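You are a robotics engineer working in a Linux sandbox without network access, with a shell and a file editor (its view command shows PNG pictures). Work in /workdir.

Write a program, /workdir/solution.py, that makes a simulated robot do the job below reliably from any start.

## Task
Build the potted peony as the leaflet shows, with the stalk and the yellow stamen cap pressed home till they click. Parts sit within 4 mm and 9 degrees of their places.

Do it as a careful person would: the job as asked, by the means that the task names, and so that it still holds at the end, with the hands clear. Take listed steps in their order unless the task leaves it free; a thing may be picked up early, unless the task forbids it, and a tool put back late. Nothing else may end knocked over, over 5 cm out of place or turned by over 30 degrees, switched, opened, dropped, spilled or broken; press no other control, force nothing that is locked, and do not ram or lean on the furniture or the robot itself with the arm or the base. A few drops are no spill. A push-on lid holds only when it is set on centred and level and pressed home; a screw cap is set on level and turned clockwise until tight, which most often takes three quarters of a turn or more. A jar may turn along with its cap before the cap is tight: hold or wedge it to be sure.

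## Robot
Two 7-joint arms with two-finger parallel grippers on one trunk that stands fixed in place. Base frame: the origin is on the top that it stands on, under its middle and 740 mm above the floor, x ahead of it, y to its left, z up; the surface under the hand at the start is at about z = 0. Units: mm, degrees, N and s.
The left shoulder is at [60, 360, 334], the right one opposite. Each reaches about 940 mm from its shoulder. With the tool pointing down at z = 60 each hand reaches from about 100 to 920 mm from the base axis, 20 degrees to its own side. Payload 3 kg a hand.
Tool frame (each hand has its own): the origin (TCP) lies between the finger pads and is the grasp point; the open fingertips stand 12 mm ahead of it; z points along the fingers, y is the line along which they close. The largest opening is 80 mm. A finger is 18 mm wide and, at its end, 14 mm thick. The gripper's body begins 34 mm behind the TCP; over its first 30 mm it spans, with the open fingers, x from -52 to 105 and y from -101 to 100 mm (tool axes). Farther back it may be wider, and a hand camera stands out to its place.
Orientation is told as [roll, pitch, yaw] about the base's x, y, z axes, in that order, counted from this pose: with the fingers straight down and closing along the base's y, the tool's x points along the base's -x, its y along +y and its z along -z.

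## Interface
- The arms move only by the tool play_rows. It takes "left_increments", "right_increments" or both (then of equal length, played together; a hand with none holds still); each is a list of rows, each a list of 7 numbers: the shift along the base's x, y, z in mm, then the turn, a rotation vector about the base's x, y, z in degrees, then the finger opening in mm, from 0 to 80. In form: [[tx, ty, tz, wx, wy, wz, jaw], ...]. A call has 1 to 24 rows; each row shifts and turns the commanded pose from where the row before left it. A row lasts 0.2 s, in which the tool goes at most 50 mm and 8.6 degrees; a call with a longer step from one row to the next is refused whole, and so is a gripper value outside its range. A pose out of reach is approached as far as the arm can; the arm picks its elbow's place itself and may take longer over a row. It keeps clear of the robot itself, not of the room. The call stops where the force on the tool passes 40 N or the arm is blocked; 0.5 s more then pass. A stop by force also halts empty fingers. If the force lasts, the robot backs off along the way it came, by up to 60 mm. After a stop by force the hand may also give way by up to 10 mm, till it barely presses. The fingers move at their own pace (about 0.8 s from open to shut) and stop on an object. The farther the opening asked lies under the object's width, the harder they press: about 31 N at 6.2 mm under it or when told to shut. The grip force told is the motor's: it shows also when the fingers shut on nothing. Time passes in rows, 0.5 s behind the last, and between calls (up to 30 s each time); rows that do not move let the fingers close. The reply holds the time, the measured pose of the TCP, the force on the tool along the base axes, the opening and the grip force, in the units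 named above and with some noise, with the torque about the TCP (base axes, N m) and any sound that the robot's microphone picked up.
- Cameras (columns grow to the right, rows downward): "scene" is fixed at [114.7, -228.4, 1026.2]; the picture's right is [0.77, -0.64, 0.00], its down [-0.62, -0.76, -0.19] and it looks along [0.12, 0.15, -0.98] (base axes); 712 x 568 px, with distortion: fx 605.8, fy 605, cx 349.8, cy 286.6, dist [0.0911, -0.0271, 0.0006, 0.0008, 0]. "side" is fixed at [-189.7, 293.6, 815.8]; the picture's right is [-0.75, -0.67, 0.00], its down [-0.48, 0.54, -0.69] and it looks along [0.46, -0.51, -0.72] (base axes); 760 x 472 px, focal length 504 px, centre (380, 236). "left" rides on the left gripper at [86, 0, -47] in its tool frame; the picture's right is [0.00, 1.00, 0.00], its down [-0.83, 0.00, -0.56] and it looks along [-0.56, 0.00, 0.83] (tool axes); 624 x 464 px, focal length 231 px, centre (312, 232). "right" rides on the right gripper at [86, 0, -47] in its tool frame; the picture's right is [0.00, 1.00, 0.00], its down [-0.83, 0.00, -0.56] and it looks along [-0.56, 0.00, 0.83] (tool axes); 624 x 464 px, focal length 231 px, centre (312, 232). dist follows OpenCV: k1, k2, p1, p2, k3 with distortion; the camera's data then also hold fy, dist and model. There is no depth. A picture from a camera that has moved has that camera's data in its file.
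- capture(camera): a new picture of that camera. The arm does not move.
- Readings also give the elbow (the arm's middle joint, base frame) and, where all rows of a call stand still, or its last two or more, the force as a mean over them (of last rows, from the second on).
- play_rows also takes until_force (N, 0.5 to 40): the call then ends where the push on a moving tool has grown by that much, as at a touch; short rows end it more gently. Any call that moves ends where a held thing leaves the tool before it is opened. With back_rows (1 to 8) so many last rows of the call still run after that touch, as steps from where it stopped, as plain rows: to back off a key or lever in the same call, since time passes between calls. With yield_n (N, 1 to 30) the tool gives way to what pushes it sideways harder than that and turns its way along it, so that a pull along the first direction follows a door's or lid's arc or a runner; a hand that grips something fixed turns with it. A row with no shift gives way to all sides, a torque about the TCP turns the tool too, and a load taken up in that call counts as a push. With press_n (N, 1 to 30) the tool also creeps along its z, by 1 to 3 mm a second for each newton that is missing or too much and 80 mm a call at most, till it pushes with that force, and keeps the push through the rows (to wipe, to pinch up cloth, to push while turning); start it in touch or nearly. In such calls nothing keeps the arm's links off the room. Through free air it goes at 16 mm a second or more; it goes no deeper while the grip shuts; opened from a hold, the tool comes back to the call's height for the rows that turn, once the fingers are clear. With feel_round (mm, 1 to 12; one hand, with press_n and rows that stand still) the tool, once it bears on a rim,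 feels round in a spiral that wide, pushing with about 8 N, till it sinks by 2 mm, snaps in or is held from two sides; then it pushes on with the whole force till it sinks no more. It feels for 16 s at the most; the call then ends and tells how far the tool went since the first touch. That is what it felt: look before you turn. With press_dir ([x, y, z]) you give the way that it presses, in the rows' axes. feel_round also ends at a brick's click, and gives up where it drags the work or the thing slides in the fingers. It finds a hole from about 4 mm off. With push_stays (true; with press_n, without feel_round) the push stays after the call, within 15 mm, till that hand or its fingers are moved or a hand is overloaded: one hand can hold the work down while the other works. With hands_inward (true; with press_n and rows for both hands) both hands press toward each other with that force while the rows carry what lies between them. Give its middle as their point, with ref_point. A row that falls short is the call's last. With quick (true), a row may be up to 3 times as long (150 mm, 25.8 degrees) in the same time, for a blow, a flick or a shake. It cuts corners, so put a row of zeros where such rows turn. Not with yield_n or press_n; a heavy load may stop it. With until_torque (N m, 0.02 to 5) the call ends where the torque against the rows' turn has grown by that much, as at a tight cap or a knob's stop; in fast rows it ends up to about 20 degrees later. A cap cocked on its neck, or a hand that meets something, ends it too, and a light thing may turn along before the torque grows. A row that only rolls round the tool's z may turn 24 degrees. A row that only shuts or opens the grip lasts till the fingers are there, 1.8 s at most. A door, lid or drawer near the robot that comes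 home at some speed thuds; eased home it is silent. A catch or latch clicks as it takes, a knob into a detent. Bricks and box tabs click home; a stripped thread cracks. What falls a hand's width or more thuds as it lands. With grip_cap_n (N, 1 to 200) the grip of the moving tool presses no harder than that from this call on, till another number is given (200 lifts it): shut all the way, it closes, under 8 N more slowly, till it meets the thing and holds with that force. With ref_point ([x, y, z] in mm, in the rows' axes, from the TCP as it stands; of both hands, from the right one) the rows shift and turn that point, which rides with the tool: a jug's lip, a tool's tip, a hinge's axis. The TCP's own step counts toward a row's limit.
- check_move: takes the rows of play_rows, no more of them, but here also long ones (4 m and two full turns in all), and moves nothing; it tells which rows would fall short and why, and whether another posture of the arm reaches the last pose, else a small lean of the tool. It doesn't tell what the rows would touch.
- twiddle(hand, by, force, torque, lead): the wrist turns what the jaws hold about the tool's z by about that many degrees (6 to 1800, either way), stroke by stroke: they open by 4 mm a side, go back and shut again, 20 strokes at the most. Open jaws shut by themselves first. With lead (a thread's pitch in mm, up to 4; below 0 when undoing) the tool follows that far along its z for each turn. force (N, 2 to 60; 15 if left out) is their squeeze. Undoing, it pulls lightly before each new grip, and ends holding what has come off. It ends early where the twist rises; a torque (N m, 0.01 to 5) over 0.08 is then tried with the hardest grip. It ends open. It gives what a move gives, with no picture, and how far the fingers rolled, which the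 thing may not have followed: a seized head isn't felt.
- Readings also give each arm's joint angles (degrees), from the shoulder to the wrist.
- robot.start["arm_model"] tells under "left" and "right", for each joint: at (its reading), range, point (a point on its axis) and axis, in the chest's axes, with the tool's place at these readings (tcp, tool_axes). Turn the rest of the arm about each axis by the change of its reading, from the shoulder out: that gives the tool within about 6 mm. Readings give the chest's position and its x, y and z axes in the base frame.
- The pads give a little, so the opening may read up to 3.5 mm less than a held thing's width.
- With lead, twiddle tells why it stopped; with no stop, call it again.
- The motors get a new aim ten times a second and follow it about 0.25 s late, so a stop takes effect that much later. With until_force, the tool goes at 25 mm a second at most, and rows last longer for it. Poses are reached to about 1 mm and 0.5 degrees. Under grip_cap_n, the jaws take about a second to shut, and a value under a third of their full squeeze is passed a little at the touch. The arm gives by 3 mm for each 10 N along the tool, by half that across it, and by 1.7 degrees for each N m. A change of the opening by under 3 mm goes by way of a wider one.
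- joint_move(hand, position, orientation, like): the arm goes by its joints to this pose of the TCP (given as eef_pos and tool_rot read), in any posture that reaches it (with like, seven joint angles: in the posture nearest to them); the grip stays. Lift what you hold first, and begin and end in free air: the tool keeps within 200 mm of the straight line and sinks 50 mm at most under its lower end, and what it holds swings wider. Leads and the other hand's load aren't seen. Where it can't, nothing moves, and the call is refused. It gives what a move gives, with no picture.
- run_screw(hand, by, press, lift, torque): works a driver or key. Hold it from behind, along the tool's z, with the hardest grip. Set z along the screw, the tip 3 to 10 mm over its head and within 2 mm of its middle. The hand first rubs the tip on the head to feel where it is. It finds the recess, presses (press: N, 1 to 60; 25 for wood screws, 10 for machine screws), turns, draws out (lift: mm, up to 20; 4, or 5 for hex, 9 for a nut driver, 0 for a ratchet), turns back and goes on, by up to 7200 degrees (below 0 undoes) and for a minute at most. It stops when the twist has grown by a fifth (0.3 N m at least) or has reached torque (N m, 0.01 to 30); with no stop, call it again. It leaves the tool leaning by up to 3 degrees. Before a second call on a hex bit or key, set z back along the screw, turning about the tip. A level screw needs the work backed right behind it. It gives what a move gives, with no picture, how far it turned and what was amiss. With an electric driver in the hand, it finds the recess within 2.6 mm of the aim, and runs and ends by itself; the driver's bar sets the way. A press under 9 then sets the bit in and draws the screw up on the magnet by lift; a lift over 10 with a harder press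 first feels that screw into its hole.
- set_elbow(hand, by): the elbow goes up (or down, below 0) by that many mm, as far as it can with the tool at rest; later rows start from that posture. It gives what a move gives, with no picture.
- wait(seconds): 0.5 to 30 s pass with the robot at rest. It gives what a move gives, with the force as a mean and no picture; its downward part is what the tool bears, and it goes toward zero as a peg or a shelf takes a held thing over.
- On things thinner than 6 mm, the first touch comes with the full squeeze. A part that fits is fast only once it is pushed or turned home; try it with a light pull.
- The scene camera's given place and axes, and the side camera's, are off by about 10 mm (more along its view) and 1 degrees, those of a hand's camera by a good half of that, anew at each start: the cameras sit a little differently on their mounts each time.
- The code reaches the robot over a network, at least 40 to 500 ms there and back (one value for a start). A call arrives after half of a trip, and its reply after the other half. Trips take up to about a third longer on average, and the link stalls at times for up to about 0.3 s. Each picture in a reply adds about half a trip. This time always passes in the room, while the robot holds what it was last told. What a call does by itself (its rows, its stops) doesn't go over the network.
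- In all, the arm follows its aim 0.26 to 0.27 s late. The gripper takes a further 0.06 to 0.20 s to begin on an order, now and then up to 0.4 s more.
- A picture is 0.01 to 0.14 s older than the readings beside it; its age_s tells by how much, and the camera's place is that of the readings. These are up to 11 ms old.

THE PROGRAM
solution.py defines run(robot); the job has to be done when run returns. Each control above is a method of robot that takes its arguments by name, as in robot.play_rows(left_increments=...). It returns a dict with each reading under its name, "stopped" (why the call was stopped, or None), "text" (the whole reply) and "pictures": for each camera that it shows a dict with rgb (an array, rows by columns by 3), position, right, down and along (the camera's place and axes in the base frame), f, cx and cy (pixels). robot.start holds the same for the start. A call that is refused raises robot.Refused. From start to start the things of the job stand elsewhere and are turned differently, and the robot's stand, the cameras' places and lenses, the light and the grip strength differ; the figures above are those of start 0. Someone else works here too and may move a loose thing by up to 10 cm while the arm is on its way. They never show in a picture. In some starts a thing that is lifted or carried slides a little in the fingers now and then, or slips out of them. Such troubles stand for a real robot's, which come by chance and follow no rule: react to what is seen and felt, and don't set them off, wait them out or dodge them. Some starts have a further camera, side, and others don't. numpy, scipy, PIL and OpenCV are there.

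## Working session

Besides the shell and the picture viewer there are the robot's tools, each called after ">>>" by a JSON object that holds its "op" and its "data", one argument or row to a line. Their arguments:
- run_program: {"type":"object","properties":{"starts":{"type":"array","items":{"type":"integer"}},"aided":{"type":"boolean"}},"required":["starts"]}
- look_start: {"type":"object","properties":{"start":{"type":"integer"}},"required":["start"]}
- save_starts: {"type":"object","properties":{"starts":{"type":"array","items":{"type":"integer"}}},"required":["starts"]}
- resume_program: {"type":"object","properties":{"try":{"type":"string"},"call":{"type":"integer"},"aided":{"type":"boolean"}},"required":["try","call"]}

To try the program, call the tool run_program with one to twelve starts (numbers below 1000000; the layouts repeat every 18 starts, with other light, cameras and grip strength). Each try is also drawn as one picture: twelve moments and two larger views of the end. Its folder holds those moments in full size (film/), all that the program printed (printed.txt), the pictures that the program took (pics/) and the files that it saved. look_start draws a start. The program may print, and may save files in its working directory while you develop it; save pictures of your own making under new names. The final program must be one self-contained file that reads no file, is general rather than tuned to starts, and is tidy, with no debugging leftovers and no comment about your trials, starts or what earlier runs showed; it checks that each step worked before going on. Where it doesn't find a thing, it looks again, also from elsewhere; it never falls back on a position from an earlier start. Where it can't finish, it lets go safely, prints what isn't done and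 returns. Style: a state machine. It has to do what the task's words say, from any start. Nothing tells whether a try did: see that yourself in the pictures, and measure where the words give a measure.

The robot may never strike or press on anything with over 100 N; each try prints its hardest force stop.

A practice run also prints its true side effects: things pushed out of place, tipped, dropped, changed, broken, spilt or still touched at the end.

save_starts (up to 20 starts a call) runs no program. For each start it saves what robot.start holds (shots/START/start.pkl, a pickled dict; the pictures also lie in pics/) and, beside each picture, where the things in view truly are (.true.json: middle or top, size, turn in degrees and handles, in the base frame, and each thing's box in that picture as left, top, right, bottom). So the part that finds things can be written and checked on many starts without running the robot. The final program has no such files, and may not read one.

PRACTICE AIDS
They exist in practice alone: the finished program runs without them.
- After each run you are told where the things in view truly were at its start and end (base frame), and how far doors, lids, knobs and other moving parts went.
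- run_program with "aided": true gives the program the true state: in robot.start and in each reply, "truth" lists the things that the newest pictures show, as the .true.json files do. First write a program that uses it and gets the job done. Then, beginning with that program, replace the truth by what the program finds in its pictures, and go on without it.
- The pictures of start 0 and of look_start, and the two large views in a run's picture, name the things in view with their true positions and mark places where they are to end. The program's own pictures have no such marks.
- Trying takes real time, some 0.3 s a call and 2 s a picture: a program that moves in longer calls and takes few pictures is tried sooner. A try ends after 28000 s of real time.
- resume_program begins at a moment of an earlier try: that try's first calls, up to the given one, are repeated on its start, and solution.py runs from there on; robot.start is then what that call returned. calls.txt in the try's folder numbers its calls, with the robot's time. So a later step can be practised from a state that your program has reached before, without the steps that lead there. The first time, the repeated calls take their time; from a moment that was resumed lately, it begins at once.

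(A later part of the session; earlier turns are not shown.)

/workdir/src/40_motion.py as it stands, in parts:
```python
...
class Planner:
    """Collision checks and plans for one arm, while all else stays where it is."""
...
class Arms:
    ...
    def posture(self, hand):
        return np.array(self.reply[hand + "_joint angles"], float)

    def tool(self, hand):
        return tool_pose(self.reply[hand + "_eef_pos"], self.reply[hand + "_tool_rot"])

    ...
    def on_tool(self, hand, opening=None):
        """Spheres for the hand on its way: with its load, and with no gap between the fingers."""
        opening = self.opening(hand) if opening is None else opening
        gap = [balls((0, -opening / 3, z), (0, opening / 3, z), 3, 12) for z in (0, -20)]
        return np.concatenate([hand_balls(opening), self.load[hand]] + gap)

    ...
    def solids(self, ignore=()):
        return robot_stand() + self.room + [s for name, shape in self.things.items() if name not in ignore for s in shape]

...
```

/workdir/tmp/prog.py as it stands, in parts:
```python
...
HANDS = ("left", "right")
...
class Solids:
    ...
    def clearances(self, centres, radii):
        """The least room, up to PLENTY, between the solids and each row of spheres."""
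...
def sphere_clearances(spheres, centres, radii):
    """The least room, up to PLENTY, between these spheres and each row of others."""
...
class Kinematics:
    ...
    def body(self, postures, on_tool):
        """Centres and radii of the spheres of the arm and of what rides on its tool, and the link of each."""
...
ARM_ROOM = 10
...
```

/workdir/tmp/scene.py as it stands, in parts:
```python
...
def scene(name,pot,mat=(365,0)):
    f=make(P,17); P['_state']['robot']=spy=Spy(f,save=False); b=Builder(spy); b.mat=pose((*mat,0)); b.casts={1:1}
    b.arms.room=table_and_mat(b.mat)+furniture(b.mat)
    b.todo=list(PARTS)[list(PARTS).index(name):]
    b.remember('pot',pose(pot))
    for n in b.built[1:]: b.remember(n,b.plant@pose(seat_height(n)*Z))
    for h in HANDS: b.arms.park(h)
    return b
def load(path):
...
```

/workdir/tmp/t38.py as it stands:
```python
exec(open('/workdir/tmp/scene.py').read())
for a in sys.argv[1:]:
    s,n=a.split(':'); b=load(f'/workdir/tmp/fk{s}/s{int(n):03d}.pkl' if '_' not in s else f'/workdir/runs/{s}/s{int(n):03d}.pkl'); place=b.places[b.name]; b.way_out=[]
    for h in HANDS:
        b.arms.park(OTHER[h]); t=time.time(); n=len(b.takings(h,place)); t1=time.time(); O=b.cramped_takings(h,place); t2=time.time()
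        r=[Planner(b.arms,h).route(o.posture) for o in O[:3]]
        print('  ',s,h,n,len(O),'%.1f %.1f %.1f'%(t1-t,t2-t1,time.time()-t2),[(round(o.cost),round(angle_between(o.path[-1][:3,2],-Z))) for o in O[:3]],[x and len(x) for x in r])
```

```bash
cd /workdir && OMP_NUM_THREADS=1 python3 tmp/t38.py 4:54 6:99 15:23; cat > tmp/t39.py <<'EOF'
exec(open('/workdir/tmp/scene.py').read())
def details(b,hand,q):
    pl=Planner(b.arms,hand); sp=b.arms.on_tool(hand); c,r,l=pl.arm.body(q,sp); c=c[0]; D=cdist(c,c)-r-r[:,None]; mv=l>=2
    def m(a,b_):
        d=np.where(a[:,None]&b_[None],D,99); i,j=np.unravel_index(d.argmin(),d.shape); return '%.0f(%d-%d)'%(d.min(),l[i],l[j])
    T=pl.arm.tool(q)
    print(hand,'tcp',T[:3,3].round(),'z',T[:3,2].round(1),'q',q.round(),'self',m(l<=2,l>=5),m(l==5,l==8),'solids',[round(float(pl.solids.clearances(c[l==k],r[l==k]+ARM_ROOM*(k<7)))) for k in range(2,9)],'other %.0f'%sphere_clearances(pl.other_arm,c[None,mv],r[mv])[0])
if __name__=='__main__':
  for a in sys.argv[1:]:
    s,n=a.split(':'); b=load(f'/workdir/tmp/fk{s}/s{int(n):03d}.pkl' if '_' not in s else f'/workdir/runs/{s}/s{int(n):03d}.pkl')
    for h in HANDS: details(b,h,b.arms.posture(h))
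EOF
python3 tmp/t39.py 1:122 1:71 10:52 10:73 10:101 4:43 6:90
```

```text
state pick ['small leaf spray'] left setbacks 0
   4 left 1 10 0.7 4.1 3.4 [(39, 0), (41, 0), (43, 0)] [7, 4, 5]
   4 right 0 6 0.2 4.7 2.0 [(52, 10), (95, 50), (95, 50)] [4, 4, 3]
state pick ['stamen cap'] right setbacks 0
   6 left 0 0 0.2 1.8 0.0 [] []
   6 right 0 6 0.2 2.4 0.1 [(69, 26), (69, 26), (69, 26)] [1, 1, 1]
state pick ['stamen cap'] right setbacks 0
   15 left 2 10 0.4 4.6 0.4 [(60, 10), (60, 10), (61, 2)] [1, 2, 2]
   15 right 2 10 0.3 3.3 0.8 [(65, 10), (69, 10), (70, 10)] [2, 2, 1]
state pick ['small petal ring'] left setbacks 1
left tcp [140.  72. 171.] z [ 0.1 -0.4 -0.9] q [ 86. -15.   0. 161. 151. -11. -67.] self 83(1-7) 20(5-8) solids [45, 45, 45, 36, 20, 45, 25] other 45
right tcp [ 360. -370.  400.] z [-0. -0. -1.] q [ -0. -48.  -1. 150.  -1.  78.  -1.] self 99(0-0) 48(5-8) solids [45, 45, 45, 45, 45, 45, 45] other 45
state check ['small leaf spray'] left setbacks 0
left tcp [295.  42. 288.] z [-0.2 -0.  -1. ] q [ 11. -25.  37. 145.  27.  66.  40.] self 99(0-0) 50(5-8) solids [45, 45, 45, 45, 45, 45, 39] other 14
right tcp [169. 122. 311.] z [ 0.7 -0.3 -0.6] q [ -9. -48.  91. 122.  -3.  71. -41.] self 99(0-0) 25(5-8) solids [45, 45, 45, 21, 19, 45, 45] other 14
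state check ['small leaf spray'] left setbacks 0
left tcp [147.  15. 285.] z [ 0. -0. -1.] q [108. -36. -32. 156. -22.  58. -87.] self 98(2-5) 23(5-8) solids [45, 45, 45, 38, 45, 45, 32] other 38
right tcp [276.  80. 273.] z [-0.7 -0.5 -0.5] q [ 46.  32.  13.  87.  14. 119.  31.] self 99(0-0) 53(5-8) solids [45, 45, 45, 45, 45, 45, 45] other 38
state check ['upper sleeve'] right setbacks 0
left tcp [304. -72. 309.] z [-0.7  0.5 -0.5] q [ 29.  34.  33.  84.   6. 121.  37.] self 99(0-0) 51(5-8) solids [45, 45, 45, 45, 45, 45, 45] other 43
right tcp [178.  15. 286.] z [ 0.  0. -1.] q [117. -32. -44. 149. -26.  58.   3.] self 99(0-0) 50(5-8) solids [45, 45, 45, 38, 45, 45, 24] other 43
state check ['medium petal ring'] right setbacks 0
left tcp [116. -91. 297.] z [ 0.4  0.7 -0.6] q [-20. -58.  94. 107.  15. 103. -63.] self 99(0-0) 21(5-8) solids [45, 45, 45, 41, 45, 45, 39] other 21
right tcp [227. -34. 292.] z [-0.5  0.5 -0.7] q [  76.  -33.  -29.  160.   36.   52. -198.] self 89(2-5) 36(5-8) solids [45, 45, 45, 45, 45, 45, 43] other 21
state pick ['lower sleeve'] right setbacks 0
left tcp [360. 370. 400.] z [-0.  0. -1.] q [ -4. -48.   1. 150.   1.  78.  -3.] self 99(0-0) 46(5-8) solids [45, 45, 45, 45, 45, 45, 45] other 45
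right tcp [172.  -8. 114.] z [-0.   0.4 -0.9] q [ 62.   2.  21. 156. 113.   3. -61.] self 96(2-5) 21(5-8) solids [45, 45, 45, 27, 22, 45, 41] other 45
state aim ['small petal ring'] left setbacks 0
left tcp [448.  93. 340.] z [ 0. -0. -1.] q [ 32. -13.   2. 132.   1.  61.  93.] self 99(0-0) 23(5-8) solids [45, 45, 45, 45, 45, 45, 45] other 45
right tcp [ 360. -370.  400.] z [-0. -0. -1.] q [ -0. -48.  -1. 150.  -1.  78.  -1.] self 99(0-0) 48(5-8) solids [45, 45, 45, 45, 45, 45, 45] other 45
```

```bash
cd /workdir; ls; ls src; wc -l src/*; cat build.py
```

```text
build.py
dev
pics
runs
shots
solution.py
src
start0
tmp
10_geometry.py
20_arm.py
30_camera.py
34_outline.py
36_parts.py
40_motion.py
50_survey.py
60_builder.py
dev_collect.py
dev_tail.py
   163 src/10_geometry.py
   137 src/20_arm.py
   131 src/30_camera.py
   176 src/34_outline.py
   172 src/36_parts.py
   395 src/40_motion.py
   183 src/50_survey.py
   587 src/60_builder.py
    53 src/dev_collect.py
   126 src/dev_tail.py
  2123 total
import sys,glob,re
mode=sys.argv[1]
extra=sys.argv[2:]
files=sorted(glob.glob('/workdir/src/[0-9]*.py'))
s=''.join(open(f).read() for f in files)
if mode=='final':
    s=''.join(l for l in s.splitlines(True) if not l.rstrip().endswith('#DBG'))
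    open('/workdir/solution.py','w').write(s.rstrip('\n')+'\n')
else:
    s+=''.join(open(f).read() for f in extra)+open('/workdir/src/dev_tail.py').read()
    open('/workdir/solution.py' if mode=='dev' else '/workdir/tmp/prog.py','w').write(s)
compile(s,'solution','exec')
```

```bash
cd /workdir; cat src/40_motion*
```

```text
# ---------------------------------------------------------------------------------------------------- the room

MAT_HALF = np.array([145, 280])
MAT_TOP = 8
HOLDER = np.array([115, -250, 0])
PEGS = [(5, 85, 0), (85, 70, 0)]


def robot_stand():
    base = pose()
    return [cylinder(base, 54, 0, 47), Solid(pose(35 * Z), (30, 30, 35), 12), cylinder(base, 36, 0, 90),
            box(base, (-90, -30, 80), (73, 30, 113)), box(base, (-90, -37, 80), (0, 37, 137)), cylinder(base, 24, 0, 1200)]


def walls(mat):
    return [box(mat, (375, -FAR, 0), (FAR, FAR, FAR)), box(mat, (-FAR, -FAR, 0), (FAR, -635, FAR)),
            box(mat, (170, -FAR, 680), (FAR, FAR, FAR))]


def leaflet_frame(mat):
    return mat @ pose((158, 0, 0)) @ turn(Y, 29.5)


def furniture(mat):
    """What stands round the mat: walls and shelf, the leaflet on its stand, the basket and the folded shirts."""
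    return walls(mat) + [box(leaflet_frame(mat), (0, -214, 0), (16, 214, 313)),
                         box(mat, (160, -214, 0), (375, 214, 9)), box(mat, (250, -175, 0), (375, 175, 160)),
                         box(mat, (300, -175, 0), (375, 175, 270)), Solid(mat @ pose((131, -480, 33)), (120, 120, 33), 15),
                         box(mat, (-15, 298, 0), (195, 540, 50))]


def table_and_mat(mat):
    return [box(pose(), (-FAR, -FAR, -FAR), (FAR, FAR, 0)), box(mat, (*(-MAT_HALF - 2), 0), (*(MAT_HALF + 2), MAT_TOP)),
            cylinder(mat @ pose(HOLDER), 19, 0, 38)] + [cylinder(mat @ pose(peg), 6, 0, 24) for peg in PEGS]


def unseen_parts(mat):
    """What to keep out of before the parts have been found."""
    return [box(mat, (-400, -500, 0), (300, 500, 100)), cylinder(mat @ pose(HOLDER), 40, 0, 235)]


def unknown_room():
    """What to keep out of before the mat has been seen."""
    base = pose()
    return [box(base, (-FAR, -FAR, -FAR), (FAR, FAR, 0)), box(base, (250, -FAR, 0), (FAR, FAR, 270)),
            box(base, (690, -FAR, 0), (FAR, FAR, FAR)), box(base, (-FAR, -FAR, 0), (FAR, -540, FAR)),
            box(base, (485, -FAR, 680), (FAR, FAR, FAR))]


# ---------------------------------------------------------------------------------------------------- moving

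ARM_ROOM = 10
TRAVEL_ROOM = 22
VIEW_ROOM = 20
SNUG = 0.5
BUMP = 6.0
WIDE_OPEN = 80.0
OPEN_POSTURE = np.array([0, -30, 0, 120, 0, 80, 0.0])
BENDS = np.concatenate([reach * heading(np.arange(0, 360, 30), rise) for reach in (40, 75) for rise in (10, 40, 65)])


@dataclass
class Option:
    """A way to do something: the tool travels to the path's first pose, slides along it, and may go onward from there."""
    cost: float
    path: list
    opening: float = WIDE_OPEN
    onward: list = ()
    detail: object = None
    posture: np.ndarray = None


def along(path):
    """Poses on the straight lines through the path, after its first."""
    return [between(a, b, share) for a, b in zip(path, path[1:]) for share in (1 / 3, 2 / 3, 1)]


class Planner:
    """Collision checks and plans for one arm, while all else stays where it is."""

    def __init__(self, arms, hand):
        self.arms, self.hand, self.arm, self.now = arms, hand, arms.kinematics[hand], arms.posture(hand)
        self.solids = Solids(arms.solids())
        self.other_arm = np.r_[arms.spheres(OTHER[hand]), arms.claimed[OTHER[hand]]] + [0, 0, 0, 6]

    def hand_gaps(self, tools, spheres, solids):
        """The least room that spheres on the tool have to the solids and the other arm, for each tool pose."""
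        tools = np.asarray(tools)
        centres = spheres[:, :3] @ tools[:, :3, :3].transpose(0, 2, 1) + tools[:, None, :3, 3]
        return np.minimum(solids.clearances(centres, spheres[:, 3]),
                          sphere_clearances(self.other_arm, centres, spheres[:, 3]))

    def gaps(self, postures, on_tool, solids):
        """The least room that the arm has to the solids, the other arm and itself, for each posture."""
        centres, radii, links = self.arm.body(postures, on_tool)
        moving = links >= 2
        room = [solids.clearances(centres[:, moving], radii[moving] + ARM_ROOM * (links[moving] < 7)),
                sphere_clearances(self.other_arm, centres[:, moving], radii[moving])]
        squares = (centres ** 2).sum(-1)
        for near, far, least in (links <= 2, links >= 5, 8), (links == 5, links == 8, -12):
            products = centres[:, near] @ centres[:, far].transpose(0, 2, 1)
            apart = np.sqrt(np.abs(squares[:, near, None] + squares[:, None, far] - 2 * products))
            room.append(3 * ((apart - radii[near, None] - radii[far]).min((1, 2)) - least))
        return np.min(room, 0)

    def glide(self, posture, path, opening, solids):
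        """The postures in which the bare hand slides along the path, or None where it cannot."""
        passed = self.arm.follow(posture, along(path))
        return passed if passed is not None and self.gaps(passed, hand_balls(opening), solids).min() >= SNUG else None

    def bends(self, near, opening, load, solids):
        """Poses with some room, from which the bare hand can slide to this one, and get back with its load."""
        tools = np.tile(near, (5, len(BENDS), 1, 1))
        tools[..., :3, 3] += np.multiply.outer([0.1, 0.25, 0.5, 0.75, 1], BENDS)
        gaps = np.minimum(self.hand_gaps(np.concatenate(tools), hand_balls(opening), self.solids),
                          self.hand_gaps(np.concatenate(tools), load, solids) + 4).reshape(5, -1)
        return tools[-1, (gaps.min(0) > SNUG) & (gaps[-1] > 10)]

    def posture_costs(self, postures):
        travel = np.abs(postures - self.now) @ JOINT_LEVERS / 160
        return travel + 1.5 * np.maximum(0, 18 - self.arm.slack(postures)) + np.abs(postures[:, 2]) / 10

    def with_posture(self, option, solids):
        """The option with the best posture to start it in, or None."""
        loaded, bare = self.arms.on_tool(self.hand, option.opening), hand_balls(option.opening)
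        goal, steps = option.path[-1], along([*option.path, *option.onward])
        room = self.hand_gaps(steps, bare, solids).min() if steps else PLENTY
        if room < SNUG or self.hand_gaps(option.path[:1], loaded, self.solids)[0] < (5 if steps else VIEW_ROOM):
            return None
        postures = self.arm.solutions(goal)
        if not len(postures):
            return None
        postures = postures[np.argsort(self.posture_costs(postures))[:60]]
        gaps = self.gaps(postures, bare, solids) if steps else self.gaps(postures, loaded, self.solids)
        costs = option.cost + self.posture_costs(postures) + 0.5 * np.maximum(0, 32 - gaps) + 3 * max(0, 6 - room)
        for k in [k for k in np.argsort(costs) if gaps[k] > (SNUG if steps else 12)][:15:3]:
            if not steps:
                return replace(option, cost=costs[k], posture=postures[k])
            back = self.glide(postures[k], option.path[::-1], option.opening, solids)
            if back is None or self.gaps(back[-1], loaded, self.solids)[0] < 4:
                continue
            on = self.glide(postures[k], [goal, *option.onward], option.opening, solids) if option.onward else back
            if on is not None:
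                cramped = max(0, 12 - self.arm.slack(np.r_[back, on]).min())
                return replace(option, cost=costs[k] + 1.5 * cramped, posture=back[-1])
        return None

    def feasible(self, options, solids):
        """The options that the arm can carry out, each with its posture, the likely ones first."""
        starts, goals = [np.reshape([o.path[k] for o in options], (-1, 4, 4)) for k in (0, -1)]
        likeness = (starts[:, :3, :3] * self.arms.tool(self.hand)[:3, :3]).sum((1, 2))
        order = np.argsort([o.cost for o in options] + np.degrees(np.arccos(np.clip(likeness / 2 - 0.5, -1, 1))) / 18)
        bulk = np.r_[PALM_BALLS, CAMERA_BALLS, WRIST_BALLS]
        for first in range(0, len(order), 40):
            batch = order[first:first + 40]
            free = (self.hand_gaps(starts[batch], bulk, self.solids) > 5) & (self.hand_gaps(goals[batch], bulk, solids) > 0)
            yield from filter(None, (self.with_posture(options[k], solids) for k in batch[free]))

    def way_into_the_open(self, posture, on_tool):
        """Postures, each a small step on from the one before, that have more and more room."""
        way, room = [posture], self.gaps(posture, on_tool, self.solids)[0]
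        for _ in range(10):
            steps = self.arms.random.normal(size=(60, 7)) * (8 + max(room, 0) / 2) / JOINT_LEVERS
            tried = np.clip(way[-1] + steps, self.arm.low + 4, self.arm.high - 4)
            gaps = self.gaps(tried, on_tool, self.solids)
            if gaps.max() > room:
                way, room = way + [tried[gaps.argmax()]], gaps.max()
            if room > PLENTY - 3:
                break
        return way

    def route(self, goal):
        """Postures that lead to the goal with straight joint moves: two trees grow from the ends till they meet."""
        on_tool, ends, random = self.arms.on_tool(self.hand), np.array([self.now, goal]), self.arms.random
        end_gaps = self.gaps(ends, on_tool, self.solids) - 2

        def farthest(start, target):
            """How far the straight way from the start to the target is free, as a share of it."""
            shares = np.linspace(0, 1, int(np.abs(target - start) @ JOINT_LEVERS / 24) + 2)
            for first in range(1, len(shares), 24):
                passed = start + shares[first:first + 24, None] * (target - start)
                need = (end_gaps + 0.03 * np.abs(passed[:, None] - ends) @ JOINT_LEVERS).min(1)
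                tight = self.gaps(passed, on_tool, self.solids) < np.minimum(need, TRAVEL_ROOM)
                if tight.any():
                    return shares[first + tight.argmax() - 1]
            return 1

        def grow(tree, target):
            """Adds a branch toward the target to the tree, a list of ways from its root; tells whether it got there."""
            way = min(tree, key=lambda w: np.square((w[-1] - target) * JOINT_LEVERS).sum())
            share = farthest(way[-1], target)
            if share > 0:
                tree.append(way + [way[-1] + (share if share == 1 else 0.8 * share) * (target - way[-1])])
            return share == 1

        if farthest(*ends) == 1:
            return [goal]
        trees = [[[end]] for end in ends]
        for tree, end in zip(trees, ends):
            for posture in self.way_into_the_open(end, on_tool)[1:]:
                grow(tree, posture)
        for count in range(160):
            tree, other = trees[count % 2], trees[1 - count % 2]
            if grow(other, tree[-1][-1]):
                way, route = trees[0][-1] + trees[1][-1][::-1], [self.now]
                while len(way) > 1:
                    way = way[next(k for k in range(len(way) - 1, 0, -1) if k == 1 or farthest(way[0], way[k]) == 1):]
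                    route.append(way[0])
                return route[1:]
            about = other[random.integers(len(other))][-1] * 0.7 + 0.3 * random.choice([*ends, OPEN_POSTURE])
            spread = random.uniform(8, 35) * np.array([1, 1, 1, 1, 1.5, 1.2, 1.5])
            tried = np.clip(about + random.normal(size=(12, 7)) * spread, self.arm.low + 6, self.arm.high - 6)
            grow(other, tried[self.gaps(tried, on_tool, self.solids).argmax()])
        return None


class Arms:
    """Both arms: their readings, what stands round them, and their motion."""

    def __init__(self, robot):
        self.robot = robot
        self.reply = robot.start
        self.kinematics = {hand: Kinematics(hand, robot.start) for hand in HANDS}
        self.jaws = dict.fromkeys(HANDS, WIDE_OPEN)
        self.mount_error = dict.fromkeys(HANDS, pose())
        self.load = dict.fromkeys(HANDS, np.zeros((0, 4)))
        self.claimed = dict.fromkeys(HANDS, np.zeros((0, 4)))
        self.whim = 0.0
        self.room = unknown_room()
        self.things = {}
        self.sounds = []
        self.random = np.random.default_rng(0)

    # readings

    def posture(self, hand):
        return np.array(self.reply[hand + "_joint angles"], float)

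    def tool(self, hand):
        return tool_pose(self.reply[hand + "_eef_pos"], self.reply[hand + "_tool_rot"])

    def opening(self, hand):
        return self.reply[hand + "_opening"]

    def note(self, reply):
        self.reply = reply
        self.sounds.append(str(reply.get("heard") or ""))
        return reply["stopped"]

    def heard_click(self):
        return any("snap" in sound or "click" in sound for sound in self.sounds)

    def spheres(self, hand, loaded=True):
        on_tool = self.on_tool(hand) if loaded else hand_balls(self.opening(hand))
        centres, radii, _ = self.kinematics[hand].body(self.posture(hand), on_tool)
        return np.c_[centres[0], radii]

    def claim(self, hand, path):
        """Keeps the other arm out of the room that this one will need along the path; None gives the room back."""
        passed = self.kinematics[hand].follow(self.posture(hand), along(path)) if path else None
        self.claimed[hand] = np.zeros((0, 4))
        if passed is not None:
            centres, radii, _ = self.kinematics[hand].body(passed[1::2], self.on_tool(hand))
            self.claimed[hand] = np.concatenate([np.c_[c, radii] for c in centres])

    def on_tool(self, hand, opening=None):
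        """Spheres for the hand on its way: with its load, and with no gap between the fingers."""
        opening = self.opening(hand) if opening is None else opening
        gap = [balls((0, -opening / 3, z), (0, opening / 3, z), 3, 12) for z in (0, -20)]
        return np.concatenate([hand_balls(opening), self.load[hand]] + gap)

    def capture(self, hand):
        tool = self.tool(hand)
        fingers = moved_balls(tool, hand_balls(self.opening(hand))[-2 * len(FINGER_BALLS):])
        blockers = np.r_[fingers, self.spheres(OTHER[hand], loaded=False)]
        picture = Picture(hand, self.robot.capture(camera=hand)["pictures"][hand], self.mount_error[hand], tool, blockers)
        dbg_picture(picture)  #DBG
        return picture

    # planning

    def solids(self, ignore=()):
        return robot_stand() + self.room + [s for name, shape in self.things.items() if name not in ignore for s in shape]

    def can_slide(self, hand, path, opening):
        return Planner(self, hand).glide(self.posture(hand), path, opening, Solids(self.solids())) is not None

    def ranked(self, hand, options, ignore=(), enough=10):
        """Some options that the arm can carry out, each with its posture, the best first.

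        The things to ignore count at the first pose only, and so does the load.
        """
        options = [replace(o, cost=o.cost + self.whim * self.random.random()) for o in options]
        found = Planner(self, hand).feasible(options, Solids(self.solids(ignore)))
        return sorted(itertools.islice(found, enough), key=lambda o: o.cost)

    # motion

    def joint_move(self, hand, goal):
        """A straight joint move, in halves where the tool would swing wide or the robot finds it too long."""
        start = self.posture(hand)
        way = self.kinematics[hand].frames(np.linspace(start, goal, 12))[:, -1, :3, 3]
        swing = np.linalg.norm(way - np.linspace(way[0], way[-1], 12), axis=1).max()
        if swing < 110 and min(way[0, 2], way[-1, 2]) - way[:, 2].min() < 25:
            try:
                return self.go_to_posture(hand, goal)
            except Refusal:
                if np.abs(goal - start) @ JOINT_LEVERS < 250:
                    raise
        self.joint_move(hand, (start + goal) / 2)
        self.joint_move(hand, goal)

    def go_to_posture(self, hand, goal):
        tool = self.kinematics[hand].tool(goal)
        try:
            stopped = self.note(self.robot.joint_move(
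                hand=hand, position=tool[:3, 3].tolist(), orientation=tool_angles(tool).tolist(), like=goal.tolist()))
        except self.robot.Refused as refusal:
            dbg("refused", refusal)  #DBG
            raise Refusal(str(refusal)) from refusal
        dbg_joints(hand, goal, self.posture(hand))  #DBG
        if stopped:
            raise Setback(f"the {hand} arm was stopped on its way: {stopped}")

    def travel(self, hand, options):
        """Takes an arm to the start of the first of the ranked options that it can get to."""
        cut_off = []
        for option in options:
            if len(cut_off) >= 4 or any(np.abs(option.posture - p) @ JOINT_LEVERS < 400 for p in cut_off):
                continue
            route = Planner(self, hand).route(option.posture)
            if route is None:
                dbg("no route")  #DBG
                cut_off.append(option.posture)
                continue
            try:
                for posture in route:
                    self.joint_move(hand, posture)
            except Refusal:
                continue
            return option
        dbg("  options", len(options), hand)  #DBG
        raise Setback("no free way for the arm")

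    def rows(self, hand, steps, **limits):
        """Plays steps of shift and turn, with the jaws as last told; tells why they were stopped."""
        rows = [[*map(float, step), self.jaws[hand]] for step in steps]
        for first in range(0, len(rows), 24):
            if self.note(self.robot.play_rows(**{hand + "_increments": rows[first:first + 24]}, **limits)):
                break
        dbg_slid(self, hand)  #DBG
        return self.reply["stopped"]

    def slide(self, hand, goal, pace=15.0, **limits):
        """Moves the tool in a straight line, by so many mm a row."""
        shift, twist = difference(self.tool(hand), goal)
        count = int(max(np.linalg.norm(shift) / pace, np.linalg.norm(twist) / 5)) + 1
        dbg_slide(self, hand, goal)  #DBG
        return self.rows(hand, [np.r_[shift, twist] / count] * count, **limits)

    def settle(self, hand, goal):
        """Slides to the goal and takes out what is left of the distance."""
        for _ in range(3):
            stopped = self.slide(hand, goal, 5, until_force=BUMP)
            if stopped:
                raise Setback(f"the {hand} hand was stopped: {stopped}")
            shift, twist = difference(self.tool(hand), goal)
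            if np.linalg.norm(shift) < 0.45 and np.linalg.norm(twist) < 0.4:
                return
        if np.linalg.norm(shift) > 2:
            raise Setback(f"the {hand} hand fell short")

    def rest(self, hand, count=1):
        return self.rows(hand, [np.zeros(6)] * count)

    def set_jaws(self, hand, opening):
        if opening != self.jaws[hand] or opening > self.opening(hand) + 2:
            self.jaws[hand] = float(opening)
            self.rest(hand)

    def park(self, hand):
        homes = [Option(k, [tool_pose((x, SIDE[hand] * y, z), (0, 0, 0))])
                 for k, (x, y, z) in enumerate([(360, 370, 400), (400, 330, 420), (420, 380, 380)])]
        if all(np.linalg.norm(self.tool(hand)[:3, 3] - home.path[0][:3, 3]) > 5 for home in homes):
            self.travel(hand, self.ranked(hand, homes))
        if not len(self.load[hand]):
            self.set_jaws(hand, WIDE_OPEN)

    def look(self, hand, views):
        """Takes a picture from the first of the ranked views that the arm can get to."""
        self.travel(hand, views)
        self.rest(hand)
        return self.capture(hand)
```

```bash
cd /workdir; sed -n 1,330p src/60_builder.py
```

```text
# ---------------------------------------------------------------------------------------------------- the job

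HOVER = 62
APPROACH = 50
NEAR = 27
LIFT = 58
DEPTHS = (35, 25, 18, 13, 9.5, 7, 5)
TOUCH = 3.0
PRESS = 14.0
TRIES = 10


def mouth_height(kind):
    """How high over the pot's bottom the part's foot meets what it goes into or onto."""
    return SOCKET_MOUTH if kind is STALK else TIP_HEIGHT


def threading(cost, name, frame, grip, depth):
    """The way from over the plant to where the part is threaded so deep, and on to where the hand is drawn back."""
    mouth = mouth_height(PARTS[name])
    over, threaded = [frame @ pose((mouth + height) * Z) @ grip.held for height in (HOVER, -depth)]
    return Option(cost, [over, threaded], grip.opening, [threaded @ pose(-APPROACH * Z)])


def threading_depths(name):
    room = mouth_height(PARTS[name]) - seat_height(name)
    return [room] if name == "stalk" else [depth for depth in DEPTHS if depth <= room]


def share_in_sight(eye, points, blockers):
    rays = points - eye
    return np.mean(free_ranges(eye, unit(rays), blockers) > np.linalg.norm(rays, axis=1))


def tilt_of(place):
    return angle_between(place[:3, 2], Z)


class Builder:
    """The state machine: each state is a method that returns the next one, or raises a Setback."""

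    def __init__(self, robot):
        self.arms = Arms(robot)
        self.todo = list(PARTS)
        self.early = []
        self.mat = None
        self.casts = {}
        self.places = {}
        self.hand = HANDS[0]
        self.grip = None
        self.taken_from = None
        self.way_out = []
        self.released = False
        self.clicked = False
        self.setbacks = 0

    def run(self):
        state = self.get_bearings
        while state:
            try:
                dbg_state(self, state)  #DBG
                state = state()
            except Setback as setback:
                print(f"{self.name if self.todo else 'At the end'}: {setback}")
                state = self.recover

    # what is known

    @property
    def name(self):
        """The part in work: one that is dealt with early, else the leaflet's next."""
        return (self.early + self.todo)[0]

    @property
    def kind(self):
        return PARTS[self.name]

    @property
    def plant(self):
        return self.places["pot"]

    @property
    def built(self):
        return [name for name in PARTS if name not in self.todo]

    def remember(self, name, place, slop=0.0):
        self.places[name], self.arms.things[name] = place, PARTS[name].solids(place, slop)

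    def forget(self, name):
        self.places.pop(name, None)
        self.arms.things.pop(name, None)

    def move_plant(self, found, height):
        """Shifts the plant so that its axis, at this height, lies where that of the found pose does."""
        shift = apply(found, height * Z) - apply(self.plant, height * Z)
        for name in self.built:
            self.remember(name, shifted(self.places[name], shift))

    def take_stock(self, pictures, names):
        """Finds these loose parts anew in the pictures, the large ones first; the part in work is a twin's last."""
        for name in names:
            self.forget(name)
        maps = {}
        for name in sorted(names, key=lambda n: (n != "pot", -PARTS[n].radius - PARTS[n].length / 8, n == self.name)):
            kind = PARTS[name]
            height = 68 if kind is POT else 10 if kind is STALK else 28 if kind.colour in ("pale", "pink") else 18
            if height not in maps:
                screens = [moved_balls(self.places[n], PARTS[n].spheres()) + [0, 0, 0, 3]
                           for n in {"pot", *self.built} if n in self.places]
                maps[height] = colour_maps(pictures, self.casts, height, np.concatenate([np.zeros((0, 4))] + screens))
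            taken = furniture(self.mat) + robot_stand() + [cylinder(self.mat @ pose(HOLDER), 28, 0, 100)]
            taken += [s for n, p in self.places.items() for s in PARTS[n].solids(p, 8)]
            place = spot(kind, maps[height], taken)
            if kind is STALK and place is None:
                self.remember(name, self.mat @ pose(HOLDER + MAT_TOP * Z), 12)
            elif kind is STALK:
                self.remember(name, on_its_side(kind, place[:3, 3] + 6 * Z, azimuth_of(place[:3, 0])), 7)
            elif place is not None:
                self.remember(name, place, 7)

    def holds_part(self):
        return self.grip is not None and abs(self.arms.opening(self.hand) - self.grip.width) < 3.5 + 0.15 * self.grip.width

    def check_hold(self):
        if not self.holds_part():
            raise Setback(f"it is not in the fingers, which read {self.arms.opening(self.hand)} mm")

    def hold(self, grip):
        self.grip = grip
        self.arms.load[self.hand] = moved_balls(inverse(grip.held), self.kind.spheres())

    def let_go(self):
        self.arms.set_jaws(self.hand, self.grip.opening)
        self.arms.load[self.hand], self.grip = np.zeros((0, 4)), None

    def take_way_out(self):
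        while self.way_out:
            if self.arms.slide(self.hand, self.way_out.pop(0), 10):
                raise Setback("the hand was stopped as it drew back")

    def hands_from(self, first):
        """Both hands, one after the other, each with the other one parked; after some setbacks, the other way round."""
        for hand in (first, OTHER[first])[::1 if self.setbacks % 6 < 3 else -1]:
            self.arms.park(OTHER[hand])
            yield hand

    # looking

    def look_round(self, hands, views):
        pictures = []
        for hand in hands:
            self.arms.park(OTHER[hand])
            for options in survey_views(hand, self.mat, views):
                ranked = self.arms.ranked(hand, options)
                if ranked:
                    pictures.append(self.arms.look(hand, ranked))
        return pictures

    def look_twice(self, hand, centre, eyes, target):
        """Two pictures of the target, from eyes that lie well apart as seen from the centre."""
        first = self.arms.look(hand, self.arms.ranked(hand, views_from(eyes, target)))
        return [first, self.arms.look(hand, self.arms.ranked(hand, views_from(apart_from(first, centre, eyes), target)))]

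    def look_closely(self, hand, centre, elevations, ignore):
        solids = Solids(self.arms.solids(ignore))
        eyes = [(cost, eye) for cost, eye in eyes_round(centre, elevations) if line_is_free(eye, centre, solids)]
        return self.look_twice(hand, centre, eyes, centre)

    # ways to take and to put

    def taking(self, place, grip, tool, far):
        """The way to the tool pose for the grip, from the far pose; an upright stalk is drawn up out of its hole."""
        onward = [shifted(tool, LIFT * place[:3, 2])] if self.kind is STALK and not lies(place) else []
        return Option(grip.cost + angle_between(tool[:3, 2], -Z) / 4, [far, tool @ pose(-NEAR * Z), tool],
                      grip.opening, onward, grip)

    def takings(self, hand, place, enough=10, suits=None):
        """Ways for the hand to take the part from this place, with any grip or with one that suits."""
        solids, body, options = Solids(self.arms.solids([self.name])), moved_balls(place, self.kind.spheres()), []
        for grip in filter(suits, grips_at(self.kind, place)):
            tool = place @ grip.taken
            option = self.taking(place, grip, tool, tool @ pose(-APPROACH * Z))
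            if option.onward or solids.clearances(body[:, :3] - APPROACH * tool[:3, 2], body[:, 3]) > 0:
                options.append(option)
        return self.arms.ranked(hand, options, [self.name], enough)

    def cramped_takings(self, hand, place):
        """Ways to take the part where there is little room: with the grips varied a bit, and a bend in the way in."""
        planner, solids, random = Planner(self.arms, hand), Solids(self.arms.solids([self.name])), self.arms.random
        grips, middle, tried = grips_at(self.kind, place), pose(self.kind.middle(place)), []
        count = 4000 // len(grips) + 1
        for grip in grips:
            spins, leans = turn(Z, random.uniform(-8, 8, count)), turn(Y, random.uniform(-4, 4, count))
            tools, hand_at = middle @ spins @ inverse(middle) @ place @ grip.taken @ leans, hand_balls(grip.opening)
            rooms = np.minimum(*[planner.hand_gaps(tools @ pose(-back * Z), np.r_[hand_at, WRIST_BALLS], solids)
                                 for back in (0, NEAR)])
            tried += [(rooms[k], replace(grip, held=grip.held @ leans[k]), tools[k])
                      for k in np.argsort(-rooms)[:3] if rooms[k] > SNUG]
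        options = []
        for _, grip, tool in sorted(tried, key=lambda t: t[1].cost - 5 * min(t[0], 6))[:80]:
            load = moved_balls(inverse(grip.held), self.kind.spheres())
            fars = random.permutation(planner.bends(tool @ pose(-NEAR * Z), grip.opening, load, solids))
            options += [self.taking(place, grip, tool, far) for far in fars[:5]]
        return self.arms.ranked(hand, options, [self.name])

    def good_takings(self, hand, place):
        """The best few ways to take the part in which it can also be threaded."""
        good = (option for option in self.takings(hand, place, 16) if self.threadings(hand, option.detail, 1))
        return [] if self.early else list(itertools.islice(good, 3))

    def righting_takings(self, hand, place):
        """Ways to take a lying part in which it can be stood upright."""
        return self.takings(hand, place, 4, Grip.can_stand_it) if lies(place) and self.kind is not STALK else []

    def spins(self):
        """How the part may be turned on the plant: the small spray's leaves go between those of the large one."""
        if self.kind is not SMALL_SPRAY:
            return np.arange(0, 360, 15.0)
        return azimuth_of((inverse(self.plant) @ self.places["large leaf spray"])[:3, 0]) + np.array([60, 180, 300])

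    def held_shape(self):
        return STALK_FOOT if self.kind is STALK else self.kind.shape

    def threadings(self, hand, grip, enough=10):
        """Ways to thread the part that leave it in sight from the other hand's side."""
        azimuths = np.arange(0, 360, 15)
        core, holder = self.held_shape().core.points, moved_balls(grip.held, hand_balls(grip.width))
        eyes = core.mean(0) + 125 * heading(azimuths, self.kind.sight[1])
        roomy = (cdist(eyes, holder[:, :3]) - holder[:, 3]).min(1) > 45
        sight = np.array([share_in_sight(eye, core, holder) for eye in eyes]) * roomy
        options = []
        for spin in self.spins():
            frame = self.plant @ turn(Z, spin)
            facing = np.maximum(0, heading(azimuths + azimuth_of(frame[:3, 0])) @ (-SIDE[hand] * Y)) ** 2
            for k, depth in enumerate(threading_depths(self.name)):
                options.append(threading(8 * k - 40 * facing @ sight / facing.sum(), self.name, frame, grip, depth))
        return self.arms.ranked(hand, options, enough=enough)

    def puttings(self):
        """Ways to put the held part down where the mat has room: upright if that can be done, or where it was."""
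        kind = self.kind
        steps = [np.arange(kind.radius + 25 - half, half - kind.radius - 24, 20) for half in MAT_HALF]
        spots = apply(self.mat, np.stack(np.meshgrid(*steps, [MAT_TOP]), -1).reshape(-1, 3))
        others = self.arms.room[2:] + [s for shape in self.arms.things.values() for s in shape]
        room = Solids(others).clearances(spots[:, None] + 20 * Z, kind.radius + 60.0)
        costs = np.linalg.norm(spots - [360, 140 * SIDE[self.hand], 0], axis=1) / 12 - room / 2
        attitudes = [(lean, self.grip.standing(lean)) for lean in (0, 8, 15)] * (kind is not STALK)
        attitudes += [(60, on_its_side(kind, kind.radius * Z, 0) @ turn(Z, 180.0) @ self.grip.standing(0))] * kind.rolls
        places = [(200, self.taken_from)]
        for k, spin, (cost, attitude) in itertools.product(np.argsort(costs)[:6], range(0, 360, 30), attitudes):
            if room[k] > -45:
                places.append((costs[k] + cost, pose(spots[k]) @ turn(Z, float(spin)) @ attitude))
        options = []
        for cost, place in places:
            tool = place @ self.grip.held
            onward = [tool @ pose(-APPROACH * Z)]
            options.append(Option(cost, [shifted(tool, LIFT * Z), tool], self.grip.opening, onward, place))
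        return self.arms.ranked(self.hand, options, enough=24)

    def put_down(self, options):
        option = self.arms.travel(self.hand, options)
        *self.way_out, down = option.path
        self.arms.slide(self.hand, shifted(down, 10 * Z))
        self.arms.slide(self.hand, down, 2, until_force=TOUCH)
        self.let_go()
        self.remember(self.name, option.detail, 7)
        self.way_out = option.onward
        self.take_way_out()

    # states

    def get_bearings(self):
        """Finds the mat, calibrates the hand cameras on the table and the leaflet, and takes stock of the parts."""
        arms = self.arms
        arms.room = unknown_room()
        pictures = [arms.look(hand, arms.ranked(hand, first_views(hand))) for hand in HANDS]
        self.mat = find_mat(pictures)
        arms.room = table_and_mat(self.mat) + furniture(self.mat) + unseen_parts(self.mat)
        pictures += self.look_round(HANDS, TABLE_VIEWS + LEAFLET_VIEWS)
        arms.mount_error = calibrate(pictures)
        for picture in pictures:
            picture.camera = picture.tool @ LENS @ arms.mount_error[picture.hand]
        self.mat = find_mat(pictures)
        arms.room = table_and_mat(self.mat) + furniture(self.mat)
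        self.casts = {hand: mat_chroma([p for p in pictures if p.hand == hand], self.mat) for hand in HANDS}
        dbg_dump("survey", pictures=pictures, mat=self.mat)  #DBG
        self.take_stock(pictures, self.todo)
        return self.find

    def survey(self):
        """Looks over the whole table again for the parts that are still loose."""
        pictures = self.look_round(HANDS, TABLE_VIEWS)
        dbg_dump("resurvey", pictures=pictures, mat=self.mat, places=self.places, todo=self.todo)  #DBG
        self.take_stock(pictures, self.todo)
        if self.name in self.places:
            self.released = False
            return self.find
        if self.kind is POT:
            raise Setback("it is nowhere to be seen")
        return self.next_part if self.early else self.check

    def find(self):
        """Measures from close by how the next part lies."""
        if self.name not in self.places:
            return self.survey
        place, kind = self.places[self.name], self.kind
        self.hand = next(self.hands_from(HANDS[bool(place[1, 3] < 0)]))
        height = 12 if lies(place) else kind.shape.core.points[0, 2] + MAT_TOP / 2
        pictures = self.look_closely(self.hand, kind.middle(place) * [1, 1, 0] + height * Z, (52, 63), [self.name])
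        found = kind.shape.fit(pictures, resting_poses(kind, place), (15, 15, 9))
        dbg_dump("find", pictures=pictures, name=self.name, guess=place, found=found)  #DBG
        if found is None:
            self.take_stock(pictures, [self.name])
            if self.setbacks % 2:
                self.forget(self.name)
            raise Setback("it is not where it was seen")
        self.remember(self.name, at_rest(kind, found))
        if kind is not POT:
            return self.pick
        return self.level_pot if tilt_of(found) > LEVEL and self.setbacks < TRIES / 2 else self.next_part

    def level_pot(self):
        """Pushes a pot that leans on the mat's edge onto the mat or off it, with the fingers low on its wall."""
        arms, pot = self.arms, self.plant
        overhang = np.clip(MAT_TOP / np.tan(np.radians(tilt_of(pot))), 25, 66)
        others, options = [s for name, shape in arms.things.items() if name != "pot" for s in shape], []
        for (turned, push), swerve in itertools.product([(180, overhang - 8), (0, 74 - overhang)], (0, 20, -20, 40, -40)):
            frame = pose((*pot[:2, 3], MAT_TOP + 22)) @ turn(Z, azimuth_of(pot[:3, 2]) + turned + swerve)
            way = push / np.cos(np.radians(swerve))
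            room = Solids(others + robot_stand()).clearances(apply(frame, [way * X]), 50.0)
```

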